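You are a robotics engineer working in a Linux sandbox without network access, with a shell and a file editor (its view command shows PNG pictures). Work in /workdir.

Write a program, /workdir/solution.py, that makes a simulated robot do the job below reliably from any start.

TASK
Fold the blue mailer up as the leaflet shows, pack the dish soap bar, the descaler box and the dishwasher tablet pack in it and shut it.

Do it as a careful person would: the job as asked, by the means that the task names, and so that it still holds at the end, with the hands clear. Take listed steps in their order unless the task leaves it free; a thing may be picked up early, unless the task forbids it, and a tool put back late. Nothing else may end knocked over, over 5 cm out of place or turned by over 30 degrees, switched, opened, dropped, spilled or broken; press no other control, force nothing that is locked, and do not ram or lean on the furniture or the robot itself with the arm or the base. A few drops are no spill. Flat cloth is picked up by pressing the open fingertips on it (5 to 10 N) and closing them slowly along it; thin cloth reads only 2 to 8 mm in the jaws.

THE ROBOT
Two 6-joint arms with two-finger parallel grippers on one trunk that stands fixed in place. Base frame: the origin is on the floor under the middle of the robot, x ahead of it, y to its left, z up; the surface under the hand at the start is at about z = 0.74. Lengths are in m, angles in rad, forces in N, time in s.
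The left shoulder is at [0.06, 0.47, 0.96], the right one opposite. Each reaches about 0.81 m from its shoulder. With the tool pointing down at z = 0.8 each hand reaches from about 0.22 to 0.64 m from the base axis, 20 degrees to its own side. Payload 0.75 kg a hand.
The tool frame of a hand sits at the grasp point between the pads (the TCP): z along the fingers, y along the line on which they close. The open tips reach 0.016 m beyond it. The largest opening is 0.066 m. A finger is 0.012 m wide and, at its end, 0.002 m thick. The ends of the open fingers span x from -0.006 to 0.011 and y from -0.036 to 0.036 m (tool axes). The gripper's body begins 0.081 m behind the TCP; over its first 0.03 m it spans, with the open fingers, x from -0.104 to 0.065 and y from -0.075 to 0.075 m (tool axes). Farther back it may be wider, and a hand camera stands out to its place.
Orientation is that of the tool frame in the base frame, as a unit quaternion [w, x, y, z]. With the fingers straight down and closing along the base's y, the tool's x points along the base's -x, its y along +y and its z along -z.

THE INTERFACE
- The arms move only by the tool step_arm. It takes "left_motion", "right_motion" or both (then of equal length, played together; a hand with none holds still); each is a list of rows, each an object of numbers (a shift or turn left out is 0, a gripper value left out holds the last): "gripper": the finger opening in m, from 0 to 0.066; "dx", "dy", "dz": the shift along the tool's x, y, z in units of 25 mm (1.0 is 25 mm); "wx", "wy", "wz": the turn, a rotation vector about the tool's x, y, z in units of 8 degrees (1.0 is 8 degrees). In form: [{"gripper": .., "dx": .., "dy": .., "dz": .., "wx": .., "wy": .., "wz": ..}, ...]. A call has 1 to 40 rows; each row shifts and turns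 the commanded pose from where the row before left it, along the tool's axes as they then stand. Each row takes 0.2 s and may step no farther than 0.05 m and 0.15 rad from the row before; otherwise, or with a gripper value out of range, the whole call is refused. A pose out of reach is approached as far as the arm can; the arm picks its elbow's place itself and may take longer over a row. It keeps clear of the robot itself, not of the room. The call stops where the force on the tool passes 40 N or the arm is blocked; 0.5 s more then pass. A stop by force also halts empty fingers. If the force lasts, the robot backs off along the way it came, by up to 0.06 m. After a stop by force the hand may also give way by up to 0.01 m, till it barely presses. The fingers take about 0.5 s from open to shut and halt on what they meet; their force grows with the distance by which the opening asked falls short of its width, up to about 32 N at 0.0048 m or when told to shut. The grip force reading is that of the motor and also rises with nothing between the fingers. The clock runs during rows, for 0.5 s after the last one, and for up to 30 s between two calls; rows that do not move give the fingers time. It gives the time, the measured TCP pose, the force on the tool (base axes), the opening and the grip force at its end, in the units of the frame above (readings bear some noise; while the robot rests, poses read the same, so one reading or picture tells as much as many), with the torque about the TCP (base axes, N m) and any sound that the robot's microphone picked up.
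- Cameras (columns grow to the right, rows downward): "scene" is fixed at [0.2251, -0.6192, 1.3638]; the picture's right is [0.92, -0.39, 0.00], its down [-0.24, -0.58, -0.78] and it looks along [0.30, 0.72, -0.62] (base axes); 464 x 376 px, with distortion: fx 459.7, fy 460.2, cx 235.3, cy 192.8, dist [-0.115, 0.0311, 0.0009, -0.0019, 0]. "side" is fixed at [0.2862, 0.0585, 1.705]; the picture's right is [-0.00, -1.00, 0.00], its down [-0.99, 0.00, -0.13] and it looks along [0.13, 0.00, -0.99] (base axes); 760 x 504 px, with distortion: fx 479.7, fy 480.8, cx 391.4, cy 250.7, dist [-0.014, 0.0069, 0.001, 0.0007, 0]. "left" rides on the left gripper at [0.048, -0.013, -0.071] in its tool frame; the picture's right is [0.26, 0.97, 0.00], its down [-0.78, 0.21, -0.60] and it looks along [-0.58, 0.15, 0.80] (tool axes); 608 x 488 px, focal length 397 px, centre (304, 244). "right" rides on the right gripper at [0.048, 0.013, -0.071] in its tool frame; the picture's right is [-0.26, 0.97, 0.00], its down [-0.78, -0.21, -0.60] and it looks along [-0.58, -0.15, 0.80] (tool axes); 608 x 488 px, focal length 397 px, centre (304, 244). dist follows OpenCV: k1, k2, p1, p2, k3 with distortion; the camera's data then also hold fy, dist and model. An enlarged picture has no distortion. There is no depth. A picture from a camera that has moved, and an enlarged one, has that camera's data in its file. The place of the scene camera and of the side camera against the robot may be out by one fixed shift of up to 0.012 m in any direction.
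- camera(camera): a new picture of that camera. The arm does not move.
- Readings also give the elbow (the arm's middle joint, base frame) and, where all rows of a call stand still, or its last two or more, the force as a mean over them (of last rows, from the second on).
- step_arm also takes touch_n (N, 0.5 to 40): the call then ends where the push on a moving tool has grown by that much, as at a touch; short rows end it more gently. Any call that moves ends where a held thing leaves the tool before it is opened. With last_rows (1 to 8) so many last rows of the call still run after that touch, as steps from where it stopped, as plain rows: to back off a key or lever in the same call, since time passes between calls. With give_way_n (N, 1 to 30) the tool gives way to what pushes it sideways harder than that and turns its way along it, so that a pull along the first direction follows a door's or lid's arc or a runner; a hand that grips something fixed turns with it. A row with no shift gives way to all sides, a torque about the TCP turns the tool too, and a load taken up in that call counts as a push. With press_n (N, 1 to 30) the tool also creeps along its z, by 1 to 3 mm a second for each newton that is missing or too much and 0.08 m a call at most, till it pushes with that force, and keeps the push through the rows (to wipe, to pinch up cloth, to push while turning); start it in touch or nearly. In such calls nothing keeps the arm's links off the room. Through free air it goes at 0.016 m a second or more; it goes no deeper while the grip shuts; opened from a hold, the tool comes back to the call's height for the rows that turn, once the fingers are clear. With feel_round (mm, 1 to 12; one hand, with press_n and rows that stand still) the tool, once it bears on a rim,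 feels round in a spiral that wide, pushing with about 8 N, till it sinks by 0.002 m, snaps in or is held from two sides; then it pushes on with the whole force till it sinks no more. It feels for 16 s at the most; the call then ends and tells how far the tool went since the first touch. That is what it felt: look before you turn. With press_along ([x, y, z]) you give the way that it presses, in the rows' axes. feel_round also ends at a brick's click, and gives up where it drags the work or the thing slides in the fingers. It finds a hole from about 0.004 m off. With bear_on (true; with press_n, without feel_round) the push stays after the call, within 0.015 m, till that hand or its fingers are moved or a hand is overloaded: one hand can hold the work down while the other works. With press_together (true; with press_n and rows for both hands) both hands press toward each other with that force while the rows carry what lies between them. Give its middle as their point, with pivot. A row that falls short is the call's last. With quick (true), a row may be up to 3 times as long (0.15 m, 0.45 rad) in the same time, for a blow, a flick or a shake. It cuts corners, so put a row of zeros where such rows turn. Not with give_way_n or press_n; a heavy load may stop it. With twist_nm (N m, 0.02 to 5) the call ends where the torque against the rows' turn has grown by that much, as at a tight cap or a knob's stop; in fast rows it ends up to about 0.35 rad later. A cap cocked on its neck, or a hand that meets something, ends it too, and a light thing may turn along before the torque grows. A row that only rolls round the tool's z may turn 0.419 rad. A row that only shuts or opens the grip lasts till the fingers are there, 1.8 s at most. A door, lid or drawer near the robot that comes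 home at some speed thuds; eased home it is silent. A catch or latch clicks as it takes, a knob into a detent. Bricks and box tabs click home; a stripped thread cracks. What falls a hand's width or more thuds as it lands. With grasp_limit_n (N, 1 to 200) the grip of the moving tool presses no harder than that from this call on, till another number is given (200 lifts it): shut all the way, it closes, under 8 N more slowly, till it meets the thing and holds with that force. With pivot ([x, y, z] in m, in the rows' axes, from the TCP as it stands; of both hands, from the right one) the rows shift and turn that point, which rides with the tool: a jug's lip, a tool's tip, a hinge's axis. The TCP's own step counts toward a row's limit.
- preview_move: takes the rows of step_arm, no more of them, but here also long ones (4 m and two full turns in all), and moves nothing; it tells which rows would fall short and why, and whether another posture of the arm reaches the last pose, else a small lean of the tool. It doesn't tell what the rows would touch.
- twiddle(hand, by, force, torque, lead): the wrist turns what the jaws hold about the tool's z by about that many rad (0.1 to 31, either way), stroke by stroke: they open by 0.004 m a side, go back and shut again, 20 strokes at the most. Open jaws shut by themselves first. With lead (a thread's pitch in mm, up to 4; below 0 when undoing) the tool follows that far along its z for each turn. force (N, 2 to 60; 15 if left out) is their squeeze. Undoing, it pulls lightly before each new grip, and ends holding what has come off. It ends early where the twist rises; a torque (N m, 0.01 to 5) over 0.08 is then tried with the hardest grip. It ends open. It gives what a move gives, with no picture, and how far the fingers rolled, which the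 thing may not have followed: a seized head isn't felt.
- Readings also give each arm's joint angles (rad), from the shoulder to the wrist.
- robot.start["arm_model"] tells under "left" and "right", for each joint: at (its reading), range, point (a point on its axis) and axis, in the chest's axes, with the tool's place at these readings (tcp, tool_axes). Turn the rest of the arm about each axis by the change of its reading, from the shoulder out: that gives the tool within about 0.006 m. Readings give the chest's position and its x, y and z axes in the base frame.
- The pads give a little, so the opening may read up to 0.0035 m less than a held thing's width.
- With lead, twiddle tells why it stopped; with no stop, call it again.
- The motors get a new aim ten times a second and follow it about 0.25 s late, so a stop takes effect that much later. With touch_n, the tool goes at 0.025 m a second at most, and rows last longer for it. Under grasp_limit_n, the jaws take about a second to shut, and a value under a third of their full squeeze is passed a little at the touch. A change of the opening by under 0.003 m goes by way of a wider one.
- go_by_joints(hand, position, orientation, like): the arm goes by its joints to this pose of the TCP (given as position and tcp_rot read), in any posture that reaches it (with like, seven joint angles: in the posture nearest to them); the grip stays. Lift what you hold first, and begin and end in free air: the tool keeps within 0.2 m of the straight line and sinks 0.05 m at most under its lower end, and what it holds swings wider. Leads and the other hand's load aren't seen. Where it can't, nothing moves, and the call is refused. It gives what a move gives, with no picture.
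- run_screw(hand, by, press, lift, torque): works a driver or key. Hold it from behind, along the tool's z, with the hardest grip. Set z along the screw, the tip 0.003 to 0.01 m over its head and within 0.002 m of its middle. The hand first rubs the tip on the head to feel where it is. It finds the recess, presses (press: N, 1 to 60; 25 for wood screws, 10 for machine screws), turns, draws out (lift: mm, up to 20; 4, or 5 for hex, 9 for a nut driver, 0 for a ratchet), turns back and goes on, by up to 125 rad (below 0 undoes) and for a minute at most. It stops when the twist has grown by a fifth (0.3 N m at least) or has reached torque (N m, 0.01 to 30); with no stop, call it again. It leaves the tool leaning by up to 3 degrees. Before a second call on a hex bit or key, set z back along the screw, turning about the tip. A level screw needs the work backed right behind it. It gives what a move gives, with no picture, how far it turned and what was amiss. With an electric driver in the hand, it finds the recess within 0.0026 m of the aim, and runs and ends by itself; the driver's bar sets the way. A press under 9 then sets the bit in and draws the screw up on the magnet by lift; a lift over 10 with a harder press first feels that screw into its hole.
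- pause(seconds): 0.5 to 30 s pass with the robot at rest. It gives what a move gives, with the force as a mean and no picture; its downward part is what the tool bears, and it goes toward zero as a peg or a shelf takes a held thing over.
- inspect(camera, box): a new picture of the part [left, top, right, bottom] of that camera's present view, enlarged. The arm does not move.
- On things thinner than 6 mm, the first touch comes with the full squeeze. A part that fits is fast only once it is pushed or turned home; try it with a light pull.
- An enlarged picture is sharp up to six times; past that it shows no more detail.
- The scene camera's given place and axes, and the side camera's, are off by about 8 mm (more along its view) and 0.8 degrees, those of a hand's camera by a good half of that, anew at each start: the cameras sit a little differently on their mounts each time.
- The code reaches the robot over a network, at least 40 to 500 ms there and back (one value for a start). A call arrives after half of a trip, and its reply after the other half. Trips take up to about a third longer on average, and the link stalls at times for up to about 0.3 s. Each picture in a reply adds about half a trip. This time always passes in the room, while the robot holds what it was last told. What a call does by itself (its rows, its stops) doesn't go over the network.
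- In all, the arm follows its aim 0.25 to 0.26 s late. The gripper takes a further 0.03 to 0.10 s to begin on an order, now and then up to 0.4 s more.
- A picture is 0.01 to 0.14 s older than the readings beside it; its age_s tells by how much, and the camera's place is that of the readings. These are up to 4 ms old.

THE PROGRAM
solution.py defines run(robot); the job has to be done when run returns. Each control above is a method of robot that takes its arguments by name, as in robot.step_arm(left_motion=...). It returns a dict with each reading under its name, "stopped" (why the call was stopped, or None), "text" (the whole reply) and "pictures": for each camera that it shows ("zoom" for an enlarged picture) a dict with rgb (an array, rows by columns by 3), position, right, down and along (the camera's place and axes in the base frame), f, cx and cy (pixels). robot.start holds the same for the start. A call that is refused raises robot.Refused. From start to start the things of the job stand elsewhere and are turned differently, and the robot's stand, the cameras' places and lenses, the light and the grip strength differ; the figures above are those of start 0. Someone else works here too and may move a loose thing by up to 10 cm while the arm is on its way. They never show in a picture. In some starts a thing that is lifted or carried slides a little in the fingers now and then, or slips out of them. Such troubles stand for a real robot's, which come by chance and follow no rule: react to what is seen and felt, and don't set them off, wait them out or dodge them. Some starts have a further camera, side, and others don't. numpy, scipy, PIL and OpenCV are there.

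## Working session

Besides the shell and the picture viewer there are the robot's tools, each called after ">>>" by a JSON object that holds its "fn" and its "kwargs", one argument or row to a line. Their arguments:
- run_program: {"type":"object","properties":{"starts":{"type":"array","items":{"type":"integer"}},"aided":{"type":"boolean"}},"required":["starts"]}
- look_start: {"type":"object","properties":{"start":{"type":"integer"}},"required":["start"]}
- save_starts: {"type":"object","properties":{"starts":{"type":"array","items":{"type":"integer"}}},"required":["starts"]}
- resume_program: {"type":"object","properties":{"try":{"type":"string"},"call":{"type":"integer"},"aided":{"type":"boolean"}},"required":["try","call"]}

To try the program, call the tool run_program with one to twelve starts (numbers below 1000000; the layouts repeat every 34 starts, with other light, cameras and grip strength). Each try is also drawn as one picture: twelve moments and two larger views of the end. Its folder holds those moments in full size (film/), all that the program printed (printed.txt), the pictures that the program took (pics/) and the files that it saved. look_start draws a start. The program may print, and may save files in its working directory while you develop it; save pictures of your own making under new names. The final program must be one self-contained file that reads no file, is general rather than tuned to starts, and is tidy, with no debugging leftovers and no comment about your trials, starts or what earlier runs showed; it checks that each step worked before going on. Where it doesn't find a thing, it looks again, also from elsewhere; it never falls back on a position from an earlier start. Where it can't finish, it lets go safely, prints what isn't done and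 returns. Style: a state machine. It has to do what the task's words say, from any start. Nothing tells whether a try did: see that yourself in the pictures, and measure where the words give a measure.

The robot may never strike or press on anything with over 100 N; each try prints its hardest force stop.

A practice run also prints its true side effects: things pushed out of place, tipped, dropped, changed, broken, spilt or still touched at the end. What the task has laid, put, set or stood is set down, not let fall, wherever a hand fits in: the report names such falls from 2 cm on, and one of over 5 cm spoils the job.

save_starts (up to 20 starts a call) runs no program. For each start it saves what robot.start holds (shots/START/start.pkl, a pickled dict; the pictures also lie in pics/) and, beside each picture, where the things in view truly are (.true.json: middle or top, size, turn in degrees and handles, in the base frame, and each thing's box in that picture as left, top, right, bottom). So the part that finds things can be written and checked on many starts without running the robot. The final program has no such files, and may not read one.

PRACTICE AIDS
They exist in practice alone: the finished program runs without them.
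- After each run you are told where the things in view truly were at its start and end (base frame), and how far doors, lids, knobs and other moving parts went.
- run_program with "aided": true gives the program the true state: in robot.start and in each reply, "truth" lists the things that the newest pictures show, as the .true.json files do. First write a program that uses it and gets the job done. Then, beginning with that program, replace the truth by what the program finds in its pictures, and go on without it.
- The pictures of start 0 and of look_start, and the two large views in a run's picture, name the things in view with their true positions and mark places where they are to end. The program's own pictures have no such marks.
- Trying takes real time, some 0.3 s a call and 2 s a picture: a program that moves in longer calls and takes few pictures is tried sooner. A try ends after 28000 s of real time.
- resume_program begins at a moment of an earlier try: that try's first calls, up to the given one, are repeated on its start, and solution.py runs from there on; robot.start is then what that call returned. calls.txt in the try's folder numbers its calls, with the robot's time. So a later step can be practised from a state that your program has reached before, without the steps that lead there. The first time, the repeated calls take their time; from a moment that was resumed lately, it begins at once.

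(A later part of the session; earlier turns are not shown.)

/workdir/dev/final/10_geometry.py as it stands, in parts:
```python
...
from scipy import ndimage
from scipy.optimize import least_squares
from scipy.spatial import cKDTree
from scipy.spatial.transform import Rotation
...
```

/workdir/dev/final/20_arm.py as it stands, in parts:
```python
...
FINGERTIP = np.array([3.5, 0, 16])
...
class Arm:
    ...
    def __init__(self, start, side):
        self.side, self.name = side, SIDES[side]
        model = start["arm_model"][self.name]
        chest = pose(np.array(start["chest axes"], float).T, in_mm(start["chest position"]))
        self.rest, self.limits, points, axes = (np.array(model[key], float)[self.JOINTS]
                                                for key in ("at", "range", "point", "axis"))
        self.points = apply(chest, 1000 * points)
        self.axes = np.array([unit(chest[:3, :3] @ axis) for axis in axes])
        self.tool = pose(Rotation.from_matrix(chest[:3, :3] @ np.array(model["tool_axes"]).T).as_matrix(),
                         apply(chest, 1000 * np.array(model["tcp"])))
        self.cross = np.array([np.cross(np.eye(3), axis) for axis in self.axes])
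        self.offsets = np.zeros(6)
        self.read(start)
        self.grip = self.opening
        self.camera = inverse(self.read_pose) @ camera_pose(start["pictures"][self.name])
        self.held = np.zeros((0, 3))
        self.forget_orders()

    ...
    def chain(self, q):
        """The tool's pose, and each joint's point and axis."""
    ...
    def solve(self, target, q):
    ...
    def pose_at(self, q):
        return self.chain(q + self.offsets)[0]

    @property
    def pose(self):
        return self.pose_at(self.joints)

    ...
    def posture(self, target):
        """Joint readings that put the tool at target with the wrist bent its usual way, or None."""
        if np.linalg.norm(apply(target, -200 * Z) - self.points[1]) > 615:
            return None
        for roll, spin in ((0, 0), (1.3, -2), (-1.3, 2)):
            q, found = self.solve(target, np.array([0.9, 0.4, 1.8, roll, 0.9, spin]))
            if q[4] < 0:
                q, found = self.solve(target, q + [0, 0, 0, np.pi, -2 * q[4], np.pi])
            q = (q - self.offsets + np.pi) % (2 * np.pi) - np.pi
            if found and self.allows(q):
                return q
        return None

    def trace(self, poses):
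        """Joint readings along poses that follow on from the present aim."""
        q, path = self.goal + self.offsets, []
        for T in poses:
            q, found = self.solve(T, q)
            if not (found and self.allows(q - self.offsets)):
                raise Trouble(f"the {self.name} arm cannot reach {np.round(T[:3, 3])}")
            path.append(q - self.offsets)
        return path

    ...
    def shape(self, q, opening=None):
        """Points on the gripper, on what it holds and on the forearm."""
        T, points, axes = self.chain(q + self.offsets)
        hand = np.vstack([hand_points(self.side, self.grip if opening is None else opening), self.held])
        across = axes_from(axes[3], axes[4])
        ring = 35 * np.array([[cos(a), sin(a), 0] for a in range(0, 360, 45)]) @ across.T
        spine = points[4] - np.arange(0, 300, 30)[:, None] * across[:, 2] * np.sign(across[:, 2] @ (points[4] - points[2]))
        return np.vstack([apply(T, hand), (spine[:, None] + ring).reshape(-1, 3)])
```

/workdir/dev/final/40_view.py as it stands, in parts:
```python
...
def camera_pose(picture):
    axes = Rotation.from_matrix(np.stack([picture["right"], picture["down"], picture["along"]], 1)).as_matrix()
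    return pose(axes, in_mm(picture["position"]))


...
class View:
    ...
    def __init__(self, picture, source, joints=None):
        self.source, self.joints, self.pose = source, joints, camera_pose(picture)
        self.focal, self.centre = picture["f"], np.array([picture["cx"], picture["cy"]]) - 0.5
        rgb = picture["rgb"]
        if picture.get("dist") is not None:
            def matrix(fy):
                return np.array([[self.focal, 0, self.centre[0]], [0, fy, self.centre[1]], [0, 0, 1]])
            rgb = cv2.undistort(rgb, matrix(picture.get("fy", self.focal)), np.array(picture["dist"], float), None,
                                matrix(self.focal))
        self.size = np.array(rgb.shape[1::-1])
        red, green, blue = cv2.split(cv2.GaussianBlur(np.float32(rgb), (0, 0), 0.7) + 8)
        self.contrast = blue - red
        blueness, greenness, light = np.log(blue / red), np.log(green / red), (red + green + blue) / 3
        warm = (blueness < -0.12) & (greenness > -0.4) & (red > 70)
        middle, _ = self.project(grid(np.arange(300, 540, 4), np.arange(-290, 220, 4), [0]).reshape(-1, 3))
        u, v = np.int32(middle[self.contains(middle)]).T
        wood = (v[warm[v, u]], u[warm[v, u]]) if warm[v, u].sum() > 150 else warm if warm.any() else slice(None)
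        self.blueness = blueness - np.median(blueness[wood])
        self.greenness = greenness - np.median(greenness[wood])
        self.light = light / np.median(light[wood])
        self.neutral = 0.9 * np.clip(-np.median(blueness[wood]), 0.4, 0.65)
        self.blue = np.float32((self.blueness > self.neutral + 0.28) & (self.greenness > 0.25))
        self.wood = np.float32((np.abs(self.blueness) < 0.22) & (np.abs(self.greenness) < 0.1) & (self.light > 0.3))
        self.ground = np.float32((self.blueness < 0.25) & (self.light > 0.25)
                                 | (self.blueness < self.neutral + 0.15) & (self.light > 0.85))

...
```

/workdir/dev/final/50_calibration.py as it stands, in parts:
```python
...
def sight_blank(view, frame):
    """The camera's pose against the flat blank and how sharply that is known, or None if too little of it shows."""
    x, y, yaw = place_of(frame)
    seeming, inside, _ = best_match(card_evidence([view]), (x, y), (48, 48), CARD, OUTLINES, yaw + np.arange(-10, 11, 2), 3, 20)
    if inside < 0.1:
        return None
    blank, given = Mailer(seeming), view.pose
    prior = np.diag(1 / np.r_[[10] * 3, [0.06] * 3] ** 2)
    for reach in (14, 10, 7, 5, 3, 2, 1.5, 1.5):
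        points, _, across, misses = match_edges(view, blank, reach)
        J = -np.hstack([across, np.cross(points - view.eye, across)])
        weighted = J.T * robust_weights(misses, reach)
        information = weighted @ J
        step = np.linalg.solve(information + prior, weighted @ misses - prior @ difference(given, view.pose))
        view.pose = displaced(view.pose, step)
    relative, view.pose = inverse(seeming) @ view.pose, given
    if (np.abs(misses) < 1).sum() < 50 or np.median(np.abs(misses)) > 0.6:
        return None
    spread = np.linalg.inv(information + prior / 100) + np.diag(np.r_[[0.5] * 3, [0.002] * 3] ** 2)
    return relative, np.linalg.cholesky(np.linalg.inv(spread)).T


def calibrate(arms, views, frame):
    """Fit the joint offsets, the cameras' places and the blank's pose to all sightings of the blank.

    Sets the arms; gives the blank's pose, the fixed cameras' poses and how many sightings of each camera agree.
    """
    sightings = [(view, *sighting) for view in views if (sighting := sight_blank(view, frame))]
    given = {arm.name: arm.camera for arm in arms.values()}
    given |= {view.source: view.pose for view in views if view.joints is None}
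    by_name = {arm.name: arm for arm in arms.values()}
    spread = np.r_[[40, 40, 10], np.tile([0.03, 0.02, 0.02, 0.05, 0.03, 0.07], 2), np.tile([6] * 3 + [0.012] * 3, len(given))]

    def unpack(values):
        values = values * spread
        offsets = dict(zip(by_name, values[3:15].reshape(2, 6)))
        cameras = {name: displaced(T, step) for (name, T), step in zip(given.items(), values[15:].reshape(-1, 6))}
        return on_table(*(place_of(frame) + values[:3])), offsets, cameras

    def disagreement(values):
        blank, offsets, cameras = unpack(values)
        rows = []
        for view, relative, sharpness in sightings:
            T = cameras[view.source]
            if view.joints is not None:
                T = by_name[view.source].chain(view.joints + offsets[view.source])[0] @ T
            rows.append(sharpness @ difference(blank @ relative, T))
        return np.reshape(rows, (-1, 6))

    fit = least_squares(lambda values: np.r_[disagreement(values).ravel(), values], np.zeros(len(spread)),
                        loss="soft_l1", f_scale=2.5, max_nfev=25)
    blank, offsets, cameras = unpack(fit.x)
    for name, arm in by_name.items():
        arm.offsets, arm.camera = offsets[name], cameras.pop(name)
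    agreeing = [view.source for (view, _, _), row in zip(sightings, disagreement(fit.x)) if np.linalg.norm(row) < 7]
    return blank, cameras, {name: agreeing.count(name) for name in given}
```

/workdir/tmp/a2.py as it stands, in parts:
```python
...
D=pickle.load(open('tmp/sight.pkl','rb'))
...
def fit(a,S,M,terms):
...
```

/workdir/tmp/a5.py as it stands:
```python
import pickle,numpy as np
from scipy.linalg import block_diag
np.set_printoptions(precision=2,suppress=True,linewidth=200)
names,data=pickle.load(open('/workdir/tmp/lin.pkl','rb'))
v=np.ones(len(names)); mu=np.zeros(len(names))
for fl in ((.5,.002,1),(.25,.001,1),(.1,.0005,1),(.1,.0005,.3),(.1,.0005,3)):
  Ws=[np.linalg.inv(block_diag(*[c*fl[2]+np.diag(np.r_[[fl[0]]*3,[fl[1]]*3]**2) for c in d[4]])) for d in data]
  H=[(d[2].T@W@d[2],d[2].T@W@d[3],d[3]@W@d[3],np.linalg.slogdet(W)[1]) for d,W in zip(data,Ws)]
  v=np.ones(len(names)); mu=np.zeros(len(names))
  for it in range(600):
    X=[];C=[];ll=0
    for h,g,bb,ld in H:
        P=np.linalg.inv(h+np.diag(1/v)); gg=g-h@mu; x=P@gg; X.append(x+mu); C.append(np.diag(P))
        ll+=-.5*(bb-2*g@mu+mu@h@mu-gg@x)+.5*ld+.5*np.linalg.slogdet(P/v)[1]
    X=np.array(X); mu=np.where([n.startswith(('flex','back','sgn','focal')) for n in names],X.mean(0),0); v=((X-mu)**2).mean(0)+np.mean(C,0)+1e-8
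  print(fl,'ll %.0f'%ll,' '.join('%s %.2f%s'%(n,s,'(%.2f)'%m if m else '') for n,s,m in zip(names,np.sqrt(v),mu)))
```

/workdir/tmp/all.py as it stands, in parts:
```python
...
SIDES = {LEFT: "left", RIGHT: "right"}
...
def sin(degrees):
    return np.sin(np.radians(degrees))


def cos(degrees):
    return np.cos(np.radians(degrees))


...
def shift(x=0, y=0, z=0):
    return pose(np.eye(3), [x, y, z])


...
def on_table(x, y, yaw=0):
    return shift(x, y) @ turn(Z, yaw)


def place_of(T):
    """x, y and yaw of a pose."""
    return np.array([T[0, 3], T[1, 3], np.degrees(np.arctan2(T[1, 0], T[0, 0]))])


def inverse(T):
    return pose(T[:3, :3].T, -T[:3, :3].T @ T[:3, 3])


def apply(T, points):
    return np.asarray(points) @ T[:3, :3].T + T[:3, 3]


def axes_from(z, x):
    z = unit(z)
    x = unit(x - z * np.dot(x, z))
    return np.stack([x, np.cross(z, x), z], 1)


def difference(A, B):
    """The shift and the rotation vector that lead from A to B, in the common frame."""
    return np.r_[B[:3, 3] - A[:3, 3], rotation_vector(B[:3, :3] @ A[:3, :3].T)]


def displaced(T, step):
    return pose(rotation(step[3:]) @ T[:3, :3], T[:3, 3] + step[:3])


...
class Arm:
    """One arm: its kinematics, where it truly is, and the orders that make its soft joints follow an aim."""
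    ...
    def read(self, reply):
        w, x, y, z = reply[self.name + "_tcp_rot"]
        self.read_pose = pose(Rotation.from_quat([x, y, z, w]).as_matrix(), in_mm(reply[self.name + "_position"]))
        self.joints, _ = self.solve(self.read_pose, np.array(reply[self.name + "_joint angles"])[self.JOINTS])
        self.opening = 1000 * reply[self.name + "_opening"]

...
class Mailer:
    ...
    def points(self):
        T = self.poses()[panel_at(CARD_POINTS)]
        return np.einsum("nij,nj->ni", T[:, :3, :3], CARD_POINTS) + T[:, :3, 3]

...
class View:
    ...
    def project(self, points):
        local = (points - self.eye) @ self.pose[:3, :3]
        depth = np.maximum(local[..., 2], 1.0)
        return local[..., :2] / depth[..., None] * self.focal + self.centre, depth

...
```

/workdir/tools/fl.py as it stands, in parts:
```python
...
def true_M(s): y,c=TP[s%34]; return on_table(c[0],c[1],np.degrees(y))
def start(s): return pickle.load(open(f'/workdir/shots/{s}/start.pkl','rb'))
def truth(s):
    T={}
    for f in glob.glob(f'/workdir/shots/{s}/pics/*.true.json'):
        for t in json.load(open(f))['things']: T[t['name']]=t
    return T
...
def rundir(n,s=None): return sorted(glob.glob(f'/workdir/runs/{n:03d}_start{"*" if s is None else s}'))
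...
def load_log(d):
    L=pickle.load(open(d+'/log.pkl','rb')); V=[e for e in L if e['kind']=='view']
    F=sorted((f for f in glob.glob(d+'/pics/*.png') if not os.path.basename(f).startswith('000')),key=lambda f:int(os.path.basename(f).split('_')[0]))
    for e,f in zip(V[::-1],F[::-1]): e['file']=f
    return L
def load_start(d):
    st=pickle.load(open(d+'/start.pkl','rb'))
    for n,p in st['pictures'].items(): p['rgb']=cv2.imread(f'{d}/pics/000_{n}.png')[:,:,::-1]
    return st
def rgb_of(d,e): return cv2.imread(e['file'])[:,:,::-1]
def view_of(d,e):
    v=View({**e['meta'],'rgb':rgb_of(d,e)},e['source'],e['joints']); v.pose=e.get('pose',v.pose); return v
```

```bash
cd /workdir; cat >> tmp/a5.py <<'EOF'
  if fl[0]==.25:
    for d,x in zip(data,X): print(d[0],d[1],len(d[4]),' '.join('%s %.1f'%(n,x[names.index(n)]) for n in 'baset0 baset1 baset2 baser0 baser1 off0 off1 off2 off3 off4 off5'.split()))
    break
EOF
python3 tmp/a5.py | tail -24; grep -i "blue mailer" runs/064_start0/printed.txt | head -3; python3 - <<'EOF'
exec(open('/workdir/tools/fl.py').read())
for s in (0,12,33): print(truth(s)['blue mailer'], place_of(true_M(s)))
print(start(0)['arm_model']['right'])
EOF
```

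```text
0 1 10 baset0 0.6 baset1 -2.5 baset2 -0.0 baser0 0.3 baser1 -0.7 off0 0.9 off1 0.3 off2 0.2 off3 -2.6 off4 -0.3 off5 0.6
0 -1 20 baset0 -8.8 baset1 0.0 baset2 -0.1 baser0 -0.0 baser1 0.1 off0 -0.2 off1 -0.1 off2 -0.2 off3 0.6 off4 -2.3 off5 3.0
10 1 9 baset0 5.7 baset1 -1.1 baset2 0.1 baser0 -0.0 baser1 -0.1 off0 0.4 off1 -0.1 off2 0.1 off3 -0.8 off4 1.6 off5 -0.5
10 -1 14 baset0 0.5 baset1 2.8 baset2 -0.3 baser0 -0.3 baser1 -0.5 off0 0.8 off1 0.4 off2 -0.0 off3 -2.7 off4 0.5 off5 0.1
12 1 9 baset0 11.5 baset1 -3.5 baset2 -0.1 baser0 0.0 baser1 -0.2 off0 1.4 off1 0.0 off2 0.3 off3 -4.1 off4 2.8 off5 -2.7
12 -1 17 baset0 7.7 baset1 -2.2 baset2 0.2 baser0 0.2 baser1 -0.3 off0 -0.5 off1 0.1 off2 0.3 off3 2.0 off4 1.9 off5 0.5
15 1 10 baset0 2.0 baset1 -1.0 baset2 0.0 baser0 0.1 baser1 -0.5 off0 1.8 off1 0.2 off2 0.2 off3 -4.3 off4 -0.6 off5 2.3
15 -1 20 baset0 -1.1 baset1 -0.4 baset2 0.6 baser0 0.1 baser1 -0.4 off0 -0.8 off1 0.1 off2 0.3 off3 2.3 off4 -0.5 off5 1.2
17 1 10 baset0 9.4 baset1 -1.7 baset2 0.2 baser0 -0.0 baser1 0.1 off0 0.2 off1 -0.1 off2 -0.1 off3 -0.3 off4 2.9 off5 -6.5
17 -1 5 baset0 5.4 baset1 -2.6 baset2 -0.0 baser0 0.0 baser1 0.0 off0 -1.0 off1 -0.2 off2 0.2 off3 3.2 off4 1.6 off5 -0.4
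21 1 11 baset0 2.8 baset1 -1.1 baset2 -0.1 baser0 -0.0 baser1 -0.4 off0 0.2 off1 0.1 off2 0.1 off3 -0.6 off4 0.5 off5 0.8
21 -1 17 baset0 -9.7 baset1 -0.6 baset2 0.4 baser0 -0.3 baser1 -0.1 off0 0.0 off1 -0.0 off2 -0.2 off3 0.6 off4 -2.8 off5 -1.1
23 1 10 baset0 -0.3 baset1 -3.2 baset2 -0.2 baser0 0.0 baser1 -0.3 off0 1.3 off1 0.0 off2 -0.0 off3 -3.6 off4 0.2 off5 -0.4
23 -1 18 baset0 -2.2 baset1 -0.8 baset2 0.1 baser0 0.2 baser1 -0.2 off0 -0.7 off1 -0.1 off2 0.3 off3 2.6 off4 -1.0 off5 -5.8
28 1 5 baset0 0.0 baset1 1.3 baset2 -0.1 baser0 -0.0 baser1 0.0 off0 -0.6 off1 -0.0 off2 -0.3 off3 2.0 off4 0.4 off5 -1.1
28 -1 19 baset0 1.8 baset1 -2.0 baset2 0.1 baser0 0.2 baser1 -0.7 off0 -1.6 off1 0.3 off2 0.5 off3 4.8 off4 -0.1 off5 -3.4
3 1 4 baset0 -5.2 baset1 -1.8 baset2 -0.0 baser0 0.0 baser1 -0.2 off0 0.9 off1 0.1 off2 0.1 off3 -2.1 off4 -2.1 off5 -0.1
3 -1 18 baset0 -5.3 baset1 3.2 baset2 -0.4 baser0 -0.1 baser1 0.2 off0 0.7 off1 -0.3 off2 -0.2 off3 -2.6 off4 -1.0 off5 0.1
33 1 12 baset0 -4.0 baset1 -1.3 baset2 0.1 baser0 0.2 baser1 -0.3 off0 0.6 off1 0.2 off2 -0.2 off3 -1.3 off4 -1.4 off5 1.6
33 -1 18 baset0 7.4 baset1 2.2 baset2 0.3 baser0 -0.1 baser1 -0.5 off0 0.5 off1 0.1 off2 0.5 off3 -1.6 off4 1.1 off5 1.8
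5 1 6 baset0 3.8 baset1 -1.0 baset2 -0.2 baser0 0.0 baser1 -0.1 off0 0.1 off1 0.1 off2 -0.0 off3 -0.4 off4 0.9 off5 -0.6
5 -1 19 baset0 1.6 baset1 2.3 baset2 -0.5 baser0 -0.1 baser1 -0.1 off0 0.5 off1 0.0 off2 -0.2 off3 -1.6 off4 0.6 off5 -2.4
6 1 10 baset0 2.2 baset1 -0.0 baset2 -0.2 baser0 -0.1 baser1 -0.1 off0 0.4 off1 -0.0 off2 0.3 off3 -0.5 off4 -0.3 off5 -0.0
6 -1 19 baset0 3.1 baset1 -0.1 baset2 0.2 baser0 0.0 baser1 -0.4 off0 -0.8 off1 0.2 off2 0.1 off3 2.2 off4 0.8 off5 -0.7
{'name': 'blue mailer', 'centre': [0.348, -0.039, 0.741], 'size': [0.166, 0.091, 0.003], 'yaw': -71.0, 'tilt': 0, 'foot_top_z': [0.74, 0.743]} [348.  -39.3  19.3]
{'name': 'blue mailer', 'centre': [0.27, -0.037, 0.741], 'size': [0.166, 0.091, 0.003], 'yaw': -90.0, 'tilt': 0, 'foot_top_z': [0.74, 0.743]} [270.5 -36.9  -0.5]
{'name': 'blue mailer', 'centre': [0.398, -0.026, 0.741], 'size': [0.166, 0.091, 0.003], 'yaw': -56.0, 'tilt': 0, 'foot_top_z': [0.74, 0.743], 'box': [0, 0, 196, 118]} [398.  -26.5  33.6]
{'at': [1.06692, 0.35517, 0.0, 1.09502, 0.0, 1.71164, 1.06099], 'range': [[-3.05433, 3.05433], [-1.81514, 1.22173], [0.0, 0.0], [0.03491, 3.10669], [-3.05433, 3.05433], [-1.8326, 2.19911], [-3.05433, 3.05433]], 'point': [[0.06, -0.47, -0.048], [0.06, -0.47, 0.0], [0.06, -0.47, 0.0], [0.1373, -0.3298, 0.2606], [0.2332, -0.1559, 0.2847], [0.2811, -0.0689, 0.2967], [0.2801, -0.0708, 0.192]], 'axis': [[0.0, 0.0, 1.0], [-0.8758, 0.4828, 0.0], [0.0, 0.0, 0.0], [-0.8758, 0.4828, 0.0], [0.4792, 0.8694, 0.1204], [-0.8758, 0.4828, 0.0], [-0.0097, -0.0177, -0.9998]], 'slides': [False, False, False, False, False, False, False], 'tcp': [0.2792, -0.0725, 0.097], 'tool_axes': [[-0.9999, -0.0052, 0.009], [-0.0054, 0.9998, -0.0177], [-0.0089, -0.0177, -0.9998]]}
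```

```bash
cd /workdir; cat > tmp/a6.py <<'EOF'
exec(open('/workdir/tmp/a2.py').read().split("if __name__")[0])
ims=[]
for s,k in ((0,-1),(15,-1),(10,-1),(23,1),(21,1),(12,-1)):
    rows,M=D[s]; d=rundir(64,s)[0]; st=load_start(d); L=load_log(d); a=Arm(st,k); S=[r for r in rows if r[0]==a.name and r[3]]
    c,x,raw,w=fit(a,S,M,['base']); e=[e for e in L if e['source']==a.name][5]; v=view_of(d,e); rgb=rgb_of(d,e)[:,:,::-1].copy(); rgb=cv2.resize(rgb,None,fx=2,fy=2,interpolation=cv2.INTER_CUBIC)
    for cam,col in ((a.camera,(0,0,255)),(displaced(a.camera,x[1]),(0,255,0))):
        v.pose=cam
        for sg in (1,-1):
            P=np.array([[17,33+3.2,-36],[8.5,33,16],[-1.5,33,16],[-28,33+4.5,-58]])*[1,sg,1]; uv=(v.project(P)[0]+.5)*2-.5
            cv2.polylines(rgb,[np.int32(uv*8)],False,col,1,cv2.LINE_AA,3)
    ims.append(rgb[400:900,100:1150])
cv2.imwrite('tmp/a.png',np.vstack([np.hstack(ims[i:i+2]) for i in (0,2,4)]))
EOF
python3 tmp/a6.py
```

```text
(no output)
```

View /workdir/tmp/a.png

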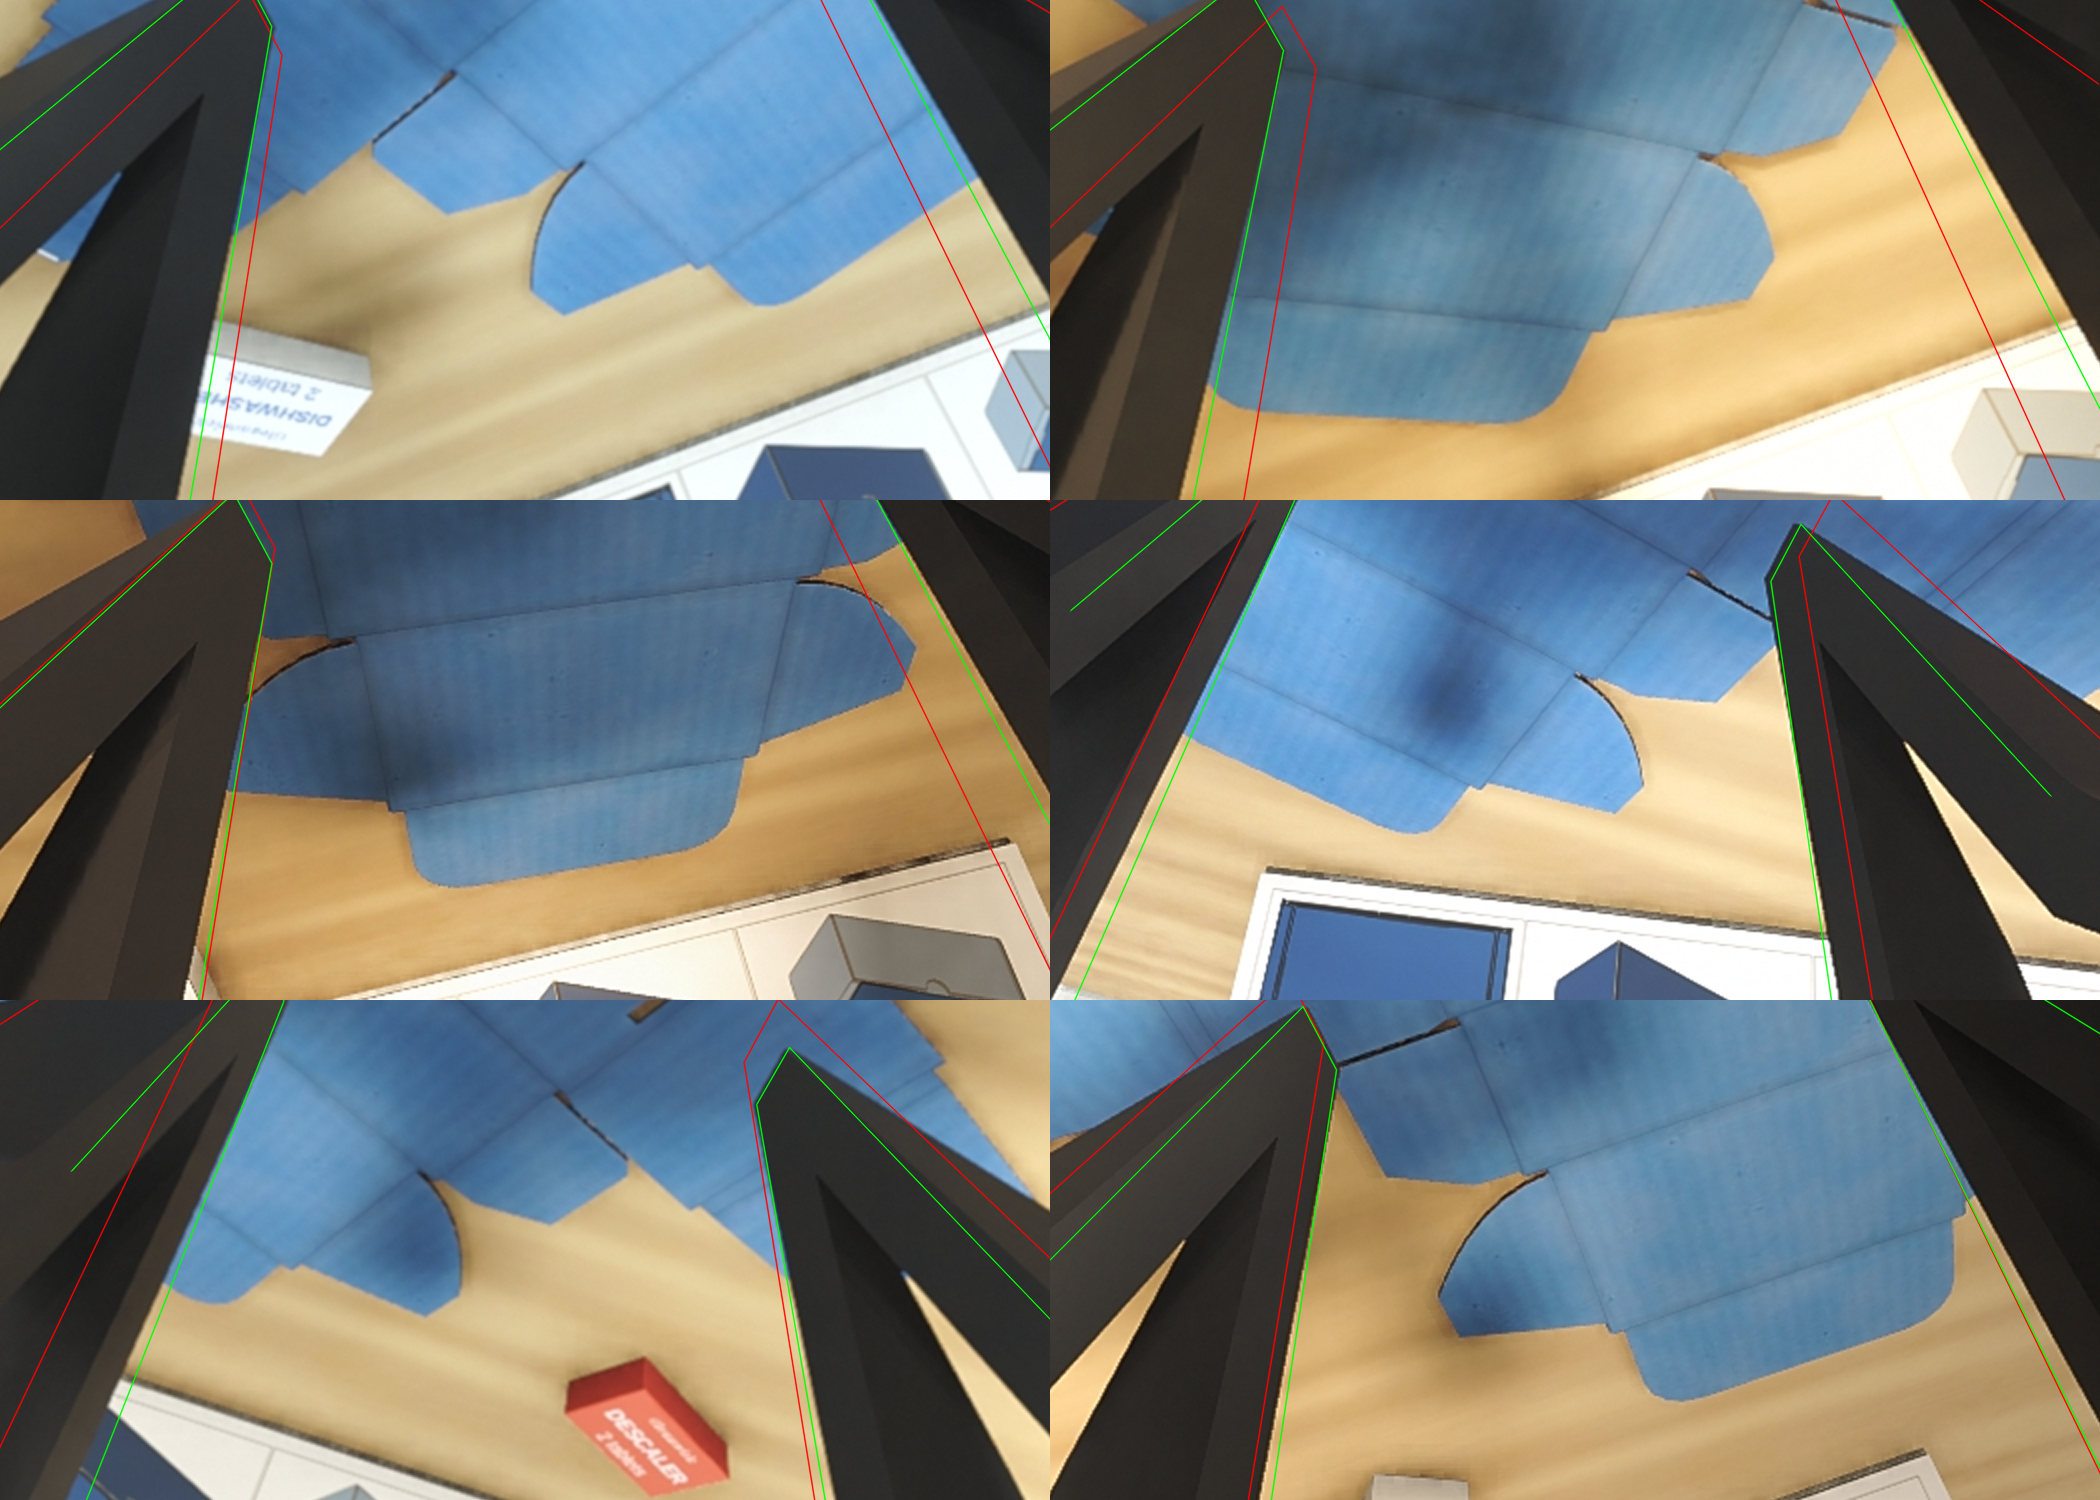

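```bash
cd /workdir
cat > tmp/a7.py <<'EOF'
exec(open('/workdir/tools/fl.py').read())
d=rundir(64,3)[0]; L=load_log(d)
ims=[cv2.resize(rgb_of(d,e)[:,:,::-1],(400,320),interpolation=cv2.INTER_AREA) for e in L[:12]]
cv2.imwrite('tmp/a.png',np.vstack([np.hstack(ims[i:i+4]) for i in (0,4,8)]))
EOF
python3 tmp/a7.py
```

```text
(no output)
```

View /workdir/tmp/a.png

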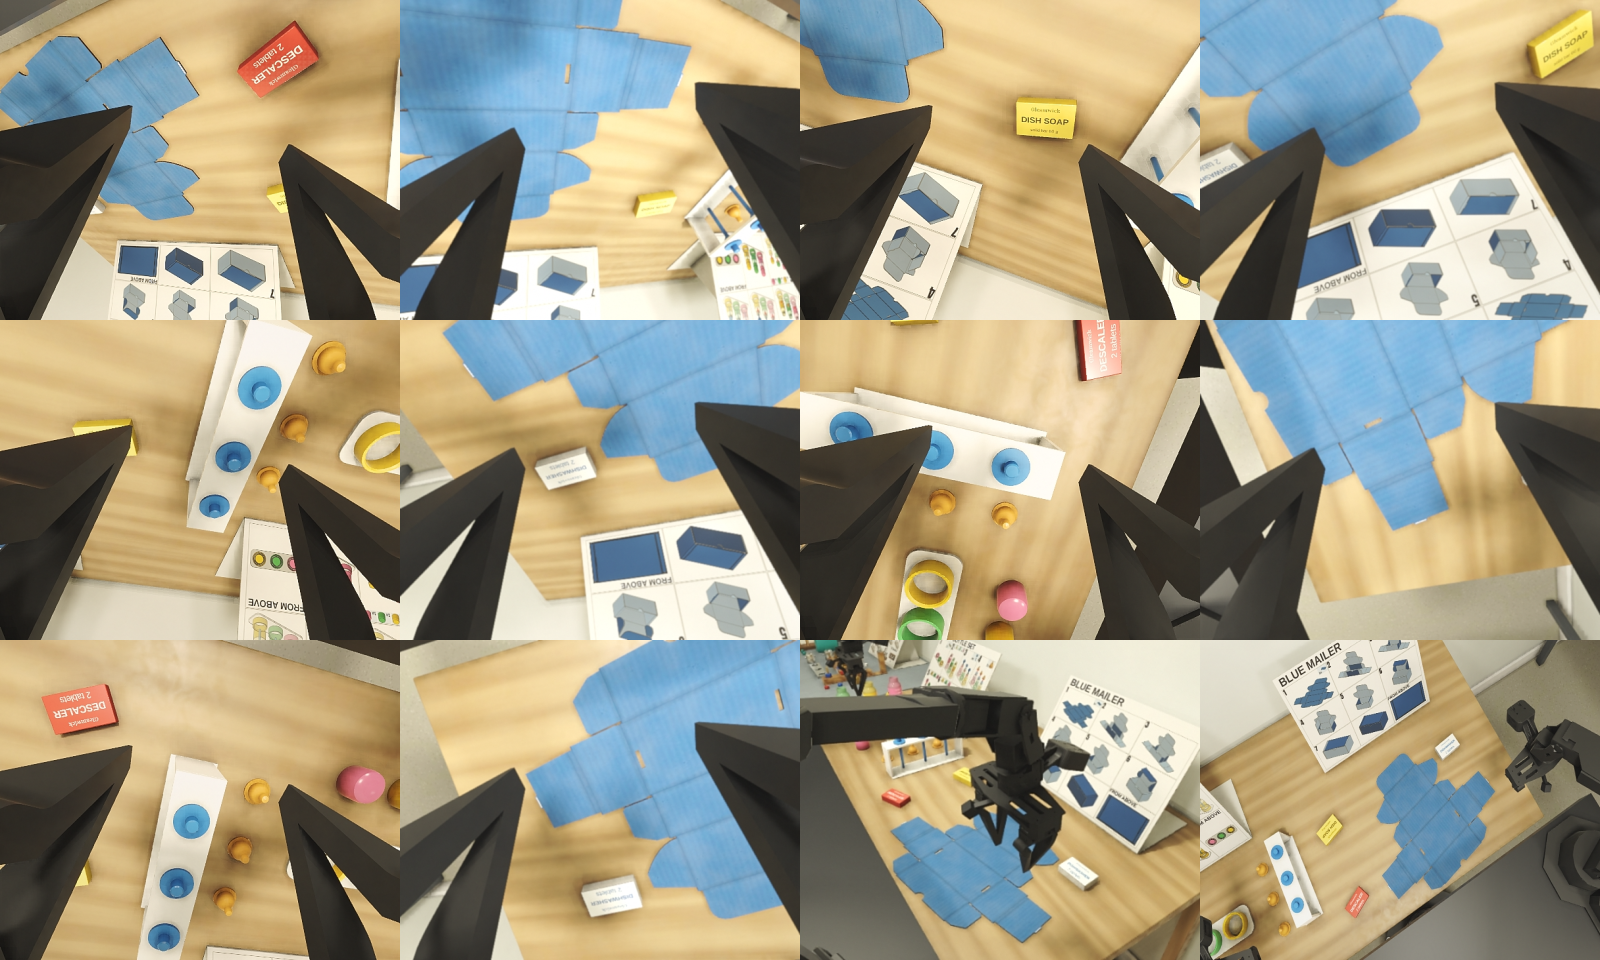

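```bash
cd /workdir; python3 - <<'EOF'
import re
p='dev/final/20_arm.py'; s=open(p).read()
s=s.replace("        self.offsets = np.zeros(6)\n","        self.offsets, self.base = np.zeros(6), np.eye(4)\n")
s=s.replace("        return self.chain(q + self.offsets)[0]\n","        return self.base @ self.chain(q + self.offsets)[0]\n")
s=s.replace("""        if np.linalg.norm(apply(target, -200 * Z)""","""        target = inverse(self.base) @ target
        if np.linalg.norm(apply(target, -200 * Z)""")
s=s.replace("            q, found = self.solve(T, q)\n","            q, found = self.solve(inverse(self.base) @ T, q)\n")
s=s.replace("        return np.vstack([apply(T, hand), (spine[:, None] + ring).reshape(-1, 3)])","        return apply(self.base, np.vstack([apply(T, hand), (spine[:, None] + ring).reshape(-1, 3)]))")
open(p,'w').write(s)
p='dev/final/50_calibration.py'; s=open(p).read()
s=s[:s.index("def calibrate(")].replace("[[0.5] * 3, [0.002] * 3]","[[0.35] * 3, [0.0014] * 3]")+'''def calibrate(arms, views, frame):
    """Fit the arms' errors, the cameras' places and the blank's pose to all sightings of the blank.

    Sets the arms and the views; gives the blank's pose and how many sightings of each camera agree with it.
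    """
    sightings = [(view, *sighting) for view in views if (sighting := sight_blank(view, frame))]
    by_name = {arm.name: arm for arm in arms.values()}
    given = {name: arm.given_camera for name, arm in by_name.items()}
    given |= {view.source: view.given_pose for view in views if view.joints is None}
    hand, fixed = [5] * 3 + [0.006] * 3, [6] * 3 + [0.01] * 3
    spread = np.r_[[40, 40, 10], np.tile([0.017, 0.005, 0.005, 0.045, 0.03, 0.05, 6, 2.5, 1, 0.005, 0.006, 1e-6], 2),
                   hand, hand, fixed * (len(given) - 2)]
    upright = {name: arm.posture(pose(axes_from(-Z, -X), [350, 0, 100])) + arm.offsets for name, arm in by_name.items()}

    def unpack(values):
        values = values * spread
        errors = {name: (row[:6], shift(*arm.points[1]) @ displaced(np.eye(4), row[6:]) @ shift(*-arm.points[1]))
                  for (name, arm), row in zip(by_name.items(), values[3:27].reshape(2, 12))}
        cameras = {name: displaced(T, step) for (name, T), step in zip(given.items(), values[27:].reshape(-1, 6))}
        return on_table(*(place_of(frame) + values[:3])), errors, cameras

    def tool(name, joints, errors):
        offsets, base = errors[name]
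        return base @ by_name[name].chain(joints + offsets)[0]

    def eye(view, errors, cameras):
        return cameras[view.source] if view.joints is None else tool(view.source, view.joints, errors) @ cameras[view.source]

    def residuals(values):
        blank, errors, cameras = unpack(values)
        seen = [sharpness @ difference(blank @ relative, eye(view, errors, cameras)) for view, relative, sharpness in sightings]
        misread = [(tool(name, q, errors) - by_name[name].chain(q)[0])[:3, 3] / 3.5 for name, q in upright.items()]
        return np.concatenate(seen + misread + [values])

    values = np.zeros(len(spread))
    for loss in ("soft_l1", "cauchy"):
        values = least_squares(residuals, values, loss=loss, f_scale=2.5, max_nfev=7).x
    blank, errors, cameras = unpack(values)
    for name, arm in by_name.items():
        (arm.offsets, arm.base), arm.camera = errors[name], cameras[name]
    for view in views:
        view.pose = eye(view, errors, cameras)
    misfits = np.linalg.norm(residuals(values)[:6 * len(sightings)].reshape(-1, 6), axis=1)
    agreeing = [view.source for (view, _, _), misfit in zip(sightings, misfits) if misfit < 7]
    return blank, {name: agreeing.count(name) for name in given}
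'''
open(p,'w').write(s)
p='dev/final/20_arm.py'; s=open(p).read()
s=s.replace("        self.camera = inverse(self.read_pose)","        self.camera = self.given_camera = inverse(self.read_pose)")
open(p,'w').write(s)
p='dev/final/40_view.py'; s=open(p).read()
s=s.replace("        self.source, self.joints, self.pose = source, joints, camera_pose(picture)\n","        self.source, self.joints = source, joints\n        self.pose = self.given_pose = camera_pose(picture)\n")
open(p,'w').write(s)
EOF
cat > tmp/a8.py <<'EOF'
exec(open('/workdir/tools/fl.py').read())
D=pickle.load(open('tmp/sight.pkl','rb'))
class V: pass
def sight_blank(v,frame): 
    if v.r is None: return None
    W=v.r[1]; cov=np.linalg.inv(W.T@W)-np.diag(np.r_[[0.5]*3,[0.002]*3]**2)+np.diag(np.r_[[0.35]*3,[0.0014]*3]**2)
    return v.r[0],np.linalg.cholesky(np.linalg.inv(cov)).T
def views(rows):
    o=[]
    for src,j,p,r,c in rows:
        v=V(); v.source,v.joints,v.given_pose,v.r=src,j,p,r; o.append(v)
    return o
def sidep(k,u,z,e,flip): 
    R=axes_from(np.array([0,-k*cos(e),-sin(e)]),np.array([-flip,0,0.])); return pose(R,np.array([0,k*u,z])-R@FINGERTIP)
for s,(rows,M) in D.items():
    st=load_start(rundir(64,s)[0]); res=[]
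    for sub in (rows,rows[:14]):
        arms={k:Arm(st,k) for k in SIDES}; t=time.time(); B,ag=calibrate(arms,views(sub),M@on_table(8,-5,2)); res.append((arms,B,ag,time.time()-t))
    print(s,place_of(res[0][1])-place_of(M),place_of(res[1][1])-place_of(M),res[0][2].values(),res[1][2].values(),'%.1fs'%res[0][3])
    for k in SIDES:
        E=[]
        for T in (sidep(k,120,2,33,1),sidep(k,75,20,90,-1),sidep(k,50,150,15,1)):
            q=res[0][0][k].posture(res[0][1]@T)
            if q is not None: E.append((inverse(res[1][1])@res[1][0][k].pose_at(q))[:3,3]-T[:3,3])
        print('      survey-only error',k,*E)
EOF
time python3 tmp/a8.py
```

```text
0 [3.  2.4 0.5] [-0.2  1.   0.3] dict_values([6, 20, 0, 0]) dict_values([2, 5, 2, 0]) 4.5s
      survey-only error 1 [ 1.8 -1.   0.6] [ 1.4 -0.7  0.4] [ 1.7 -0.8  0.7]
      survey-only error -1 [1.2 0.6 1.3] [ 1.2 -0.6  0.8] [0.9 0.2 1.3]
10 [-2.7 -2.7  0.2] [-3.4 -3.8  0. ] dict_values([6, 15, 0, 0]) dict_values([2, 1, 0, 2]) 4.9s
      survey-only error 1 [-0.7  3.2 -2.2] [-0.2  0.7 -0.9] [ 0.3  2.6 -2.3]
      survey-only error -1 [2.4 2.5 2.5] [ 3.6 -2.   0.2] [3.1 1.3 2.8]
12 [-7.8  4.1  0.3] [-6.8  4.2  0.1] dict_values([8, 17, 0, 2]) dict_values([1, 4, 2, 2]) 4.4s
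      survey-only error 1 [ 0.7  4.1 -4.5] [ 1.4 -2.2 -1.4] [ 2.5  2.6 -4.9]
      survey-only error -1 [ 0.5 -1.4 -1.5] [-0.1 -0.  -0.9] [ 0.9 -1.  -1.5]
15 [1.2 1.4 0.2] [-0.5  0.   0.2] dict_values([10, 20, 1, 2]) dict_values([2, 5, 1, 2]) 6.9s
      survey-only error 1 [2.7 7.7 2.5] [1.8 7.5 0.7] [3.1 8.6 2.9]
      survey-only error -1 [-0.5  1.3 -1.4] [-0.1  1.5 -1.4] [ 0.2  1.7 -1.4]
17 [-6.   2.6 -0. ] [-2.3  2.7 -0.1] dict_values([10, 5, 0, 0]) dict_values([1, 5, 0, 0]) 2.8s
      survey-only error 1 [-5.   1.8 -2.6] [-3.7 -0.4 -1.5] [-4.8  1.  -3.1]
      survey-only error -1 [-0.1 -1.5  0.3] [-0.8 -1.5 -0.2] [ 0.2 -1.6  0.5]
21 [3.7 0.3 0.1] [ 3.1 -0.3  0. ] dict_values([11, 17, 2, 2]) dict_values([3, 4, 2, 2]) 5.1s
      survey-only error 1 [-1.2 -1.7 -0.8] [-1.2 -2.  -0.5] [-1.2 -1.8 -0.8]
      survey-only error -1 [2.  2.8 3.5] [1.  0.6 2.6] [2.  1.6 3.9]
23 [1.2 3.2 0.3] [0.1 0.7 0.3] dict_values([10, 18, 2, 0]) dict_values([2, 5, 2, 2]) 4.9s
      survey-only error 1 [-2.  -0.4  1.7] [-2.7  1.4  0.7] [-2.7  0.1  1.9]
      survey-only error -1 [1.1 2.6 0.6] [ 1.1  1.3 -0.1] [1.1 2.3 0.9]
28 [-0.4  0.1  0.3] [1.2 3.1 0.2] dict_values([1, 19, 0, 0]) dict_values([1, 5, 2, 2]) 4.3s
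      survey-only error 1 [-2.2 -6.3  0.1] [-2.6 -6.2  0.1]
      survey-only error -1 [ 0.3 -4.  -1.7] [ 0.8 -3.5 -1.3] [ 0.8 -3.6 -2. ]
3 [ 6.3 -3.6 -0.3] [ 1.5 -0.5  0.2] dict_values([0, 18, 2, 0]) dict_values([0, 4, 2, 0]) 5.8s
      survey-only error 1 [12.6 -3.7  0.7] [12.9 -3.3  1. ]
      survey-only error -1 [ 3.1 -4.1  1.7] [ 0.5 -5.3 -0.4] [ 3.8 -4.8  2.1]
33 [ 0.2 -0.4 -0.2] [-0.5 -1.2 -0.1] dict_values([12, 18, 0, 0]) dict_values([4, 3, 0, 0]) 5.4s
      survey-only error 1 [ 5.8 -0.1  2.5]
      survey-only error -1 [-0.5 -3.6 -2.1] [ 0.5 -2.7 -1.1] [ 0.6 -4.3 -1.6]
5 [-4.1 -2.   0.2] [-7.1  4.9  0.2] dict_values([0, 18, 0, 0]) dict_values([1, 3, 0, 0]) 4.3s
      survey-only error 1
      survey-only error -1 [ 9.3 -4.6 -0.1] [ 7.2 -5.2 -0.6] [ 9.8 -4.6  0.1]
6 [-4.8  3.4  0.2] [-2.3 -0.6  0.3] dict_values([6, 19, 0, 0]) dict_values([2, 5, 1, 2]) 5.0s
      survey-only error 1 [-4.5  0.6 -0.3] [-4.1  0.4  0.3] [-4.6  0.3 -0.3]
      survey-only error -1 [ 1.   2.1 -0.9]
real	1m23.767s
user	1m48.893s
sys	0m0.234s
```

```bash
cd /workdir; python3 - <<'EOF'
p='dev/final/50_calibration.py'; s=open(p).read()
a=s.index("    values = np.zeros(len(spread))"); b=s.index("    blank, errors, cameras = unpack(values)\n    for name")
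s=s[:a]+'''    values = np.zeros(len(spread))
    for _ in range(3):
        now, step = residuals(values), 0 * values
        J = np.array([residuals(values + nudge) - now for nudge in 0.01 * np.eye(len(values))]).T / 0.01
        for scale in (100, 30, 15, 8, 5, 4, 4):
            misfits = np.linalg.norm((now + J @ step)[:6 * len(sightings)].reshape(-1, 6), axis=1)
            weighted = J.T * np.r_[np.repeat(1 / (1 + (misfits / scale) ** 2), 6), np.ones(len(now) - 6 * len(misfits))]
            step = -np.linalg.solve(weighted @ J, weighted @ now)
        values = values + step
'''+s[b:]
s=s.replace("    misfits = np.linalg.norm(residuals(values)[:6 * len(sightings)].reshape(-1, 6), axis=1)\n","")
open(p,'w').write(s)
p='dev/final/10_geometry.py'; s=open(p).read(); s=s.replace("from scipy.optimize import least_squares\n",""); open(p,'w').write(s)
EOF
export OMP_NUM_THREADS=1; time python3 tmp/a8.py
```

```text
0 [1.9 0.1 0.1] [ 0.8 -0.9  0.2] dict_values([10, 20, 2, 2]) dict_values([2, 5, 2, 2]) 1.4s
      survey-only error 1 [-0.5 -3.3  4. ] [ 0.1 -0.4  3.3] [-0.8 -1.6  5. ]
      survey-only error -1 [0.3 1.5 0.5] [1.3 0.1 0.5] [0.5 1.1 0.4]
10 [-1.7 -1.7 -0.1] [-1.5 -4.  -0. ] dict_values([9, 15, 2, 2]) dict_values([2, 2, 2, 2]) 1.1s
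      survey-only error 1 [-2.4  3.4 -2.9] [-1.5  1.3 -1.4] [-1.4  3.  -2.8]
      survey-only error -1 [-3.7  3.1  1.1] [-0.9  2.8  1.5] [-2.9  2.5  1.1]
12 [-5.5  2.8  0.2] [-4.5  1.9  0.2] dict_values([9, 17, 2, 2]) dict_values([2, 4, 2, 2]) 1.5s
      survey-only error 1 [-3.4  1.2 -1. ] [-2.  -0.8  0.7] [-3.2  1.  -0.7]
      survey-only error -1 [ 0.   0.6 -1.2] [-0.5  1.4 -0.8] [-0.2  1.1 -0.9]
15 [0.7 1.6 0.2] [-0.5  1.4  0.2] dict_values([10, 20, 1, 2]) dict_values([2, 5, 1, 2]) 1.3s
      survey-only error 1 [1.8 2.8 1.3] [2.  2.3 1.4] [1.6 2.7 1.4]
      survey-only error -1 [ 0.8  1.4 -0.9] [ 0.2  1.  -1. ] [ 1.4  1.3 -0.5]
17 [-1.7  0.6 -0.2] [-0.9  2.1 -0.1] dict_values([10, 5, 2, 2]) dict_values([2, 5, 2, 2]) 0.7s
      survey-only error 1 [-4.6 -1.7 -1.6] [-3.4 -1.8 -1.6] [-4.8 -2.1 -1.9]
      survey-only error -1 [ 0.1 -0.5  0.1] [-0.1 -0.2  0.1] [ 0.1 -0.4  0.1]
21 [ 2.7 -1.5 -0. ] [ 3.  -1.5 -0. ] dict_values([11, 17, 2, 2]) dict_values([3, 4, 2, 2]) 1.4s
      survey-only error 1 [-1.5 -1.5 -0.8] [-1.6 -2.  -0.5] [-1.5 -1.7 -0.8]
      survey-only error -1 [2.5 3.3 3.5] [1.3 0.5 2.4] [2.4 1.9 4.1]
23 [0.5 1.5 0.2] [0.7 0.3 0.2] dict_values([10, 18, 2, 2]) dict_values([2, 5, 2, 2]) 1.2s
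      survey-only error 1 [-1.8 -1.4  2.1] [-2.3  0.4  1.4] [-2.6 -0.7  2.3]
      survey-only error -1 [1.1 3.2 0.3] [ 0.7  1.5 -0.6] [0.9 3.1 0.8]
28 [0.5 0.7 0. ] [-0.   2.4  0.2] dict_values([5, 19, 2, 2]) dict_values([1, 5, 2, 2]) 1.1s
      survey-only error 1 [-0.1 -4.7 -0.8] [-0.8 -5.2 -1.2]
      survey-only error -1 [ 0.1 -1.4 -2.4] [ 0.3 -0.  -1.8] [ 0.6 -0.6 -2.4]
3 [ 2.2 -0.2  0. ] [ 2.3 -1.7  0.1] dict_values([4, 18, 2, 2]) dict_values([2, 5, 2, 2]) 1.0s
      survey-only error 1 [ 3.2 -0.2  6.5] [2.3 1.5 7.4]
      survey-only error -1 [-0.1  0.1 -0.1] [-0.1 -0.3 -0.2] [ 0.3 -0.2 -0.1]
33 [-0.   2.6  0.1] [-0.4  2.7  0.1] dict_values([12, 18, 1, 2]) dict_values([4, 3, 1, 2]) 1.6s
      survey-only error 1 [ 0.7 -1.2  0.6]
      survey-only error -1 [ 0.  -0.3 -0.1] [0.9 0.2 0.8] [-0.4 -0.2  0.1]
5 [-1.7 -0.1  0.1] [-2.1 -0.3  0.2] dict_values([6, 19, 0, 2]) dict_values([2, 4, 0, 2]) 1.0s
      survey-only error 1
      survey-only error -1 [-2.   2.5  0.1] [-1.1  2.  -0.2] [-1.4  2.5 -0.3]
6 [-0.9  1.   0.4] [-1.6  0.7  0.4] dict_values([10, 19, 1, 2]) dict_values([2, 5, 1, 2]) 1.4s
      survey-only error 1 [1.1 2.1 0.1] [ 1.   1.1 -0.2] [1.2 1.7 0.1]
      survey-only error -1 [0.7 0.8 0.4]
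real	0m21.928s
user	0m21.006s
sys	0m0.142s
```

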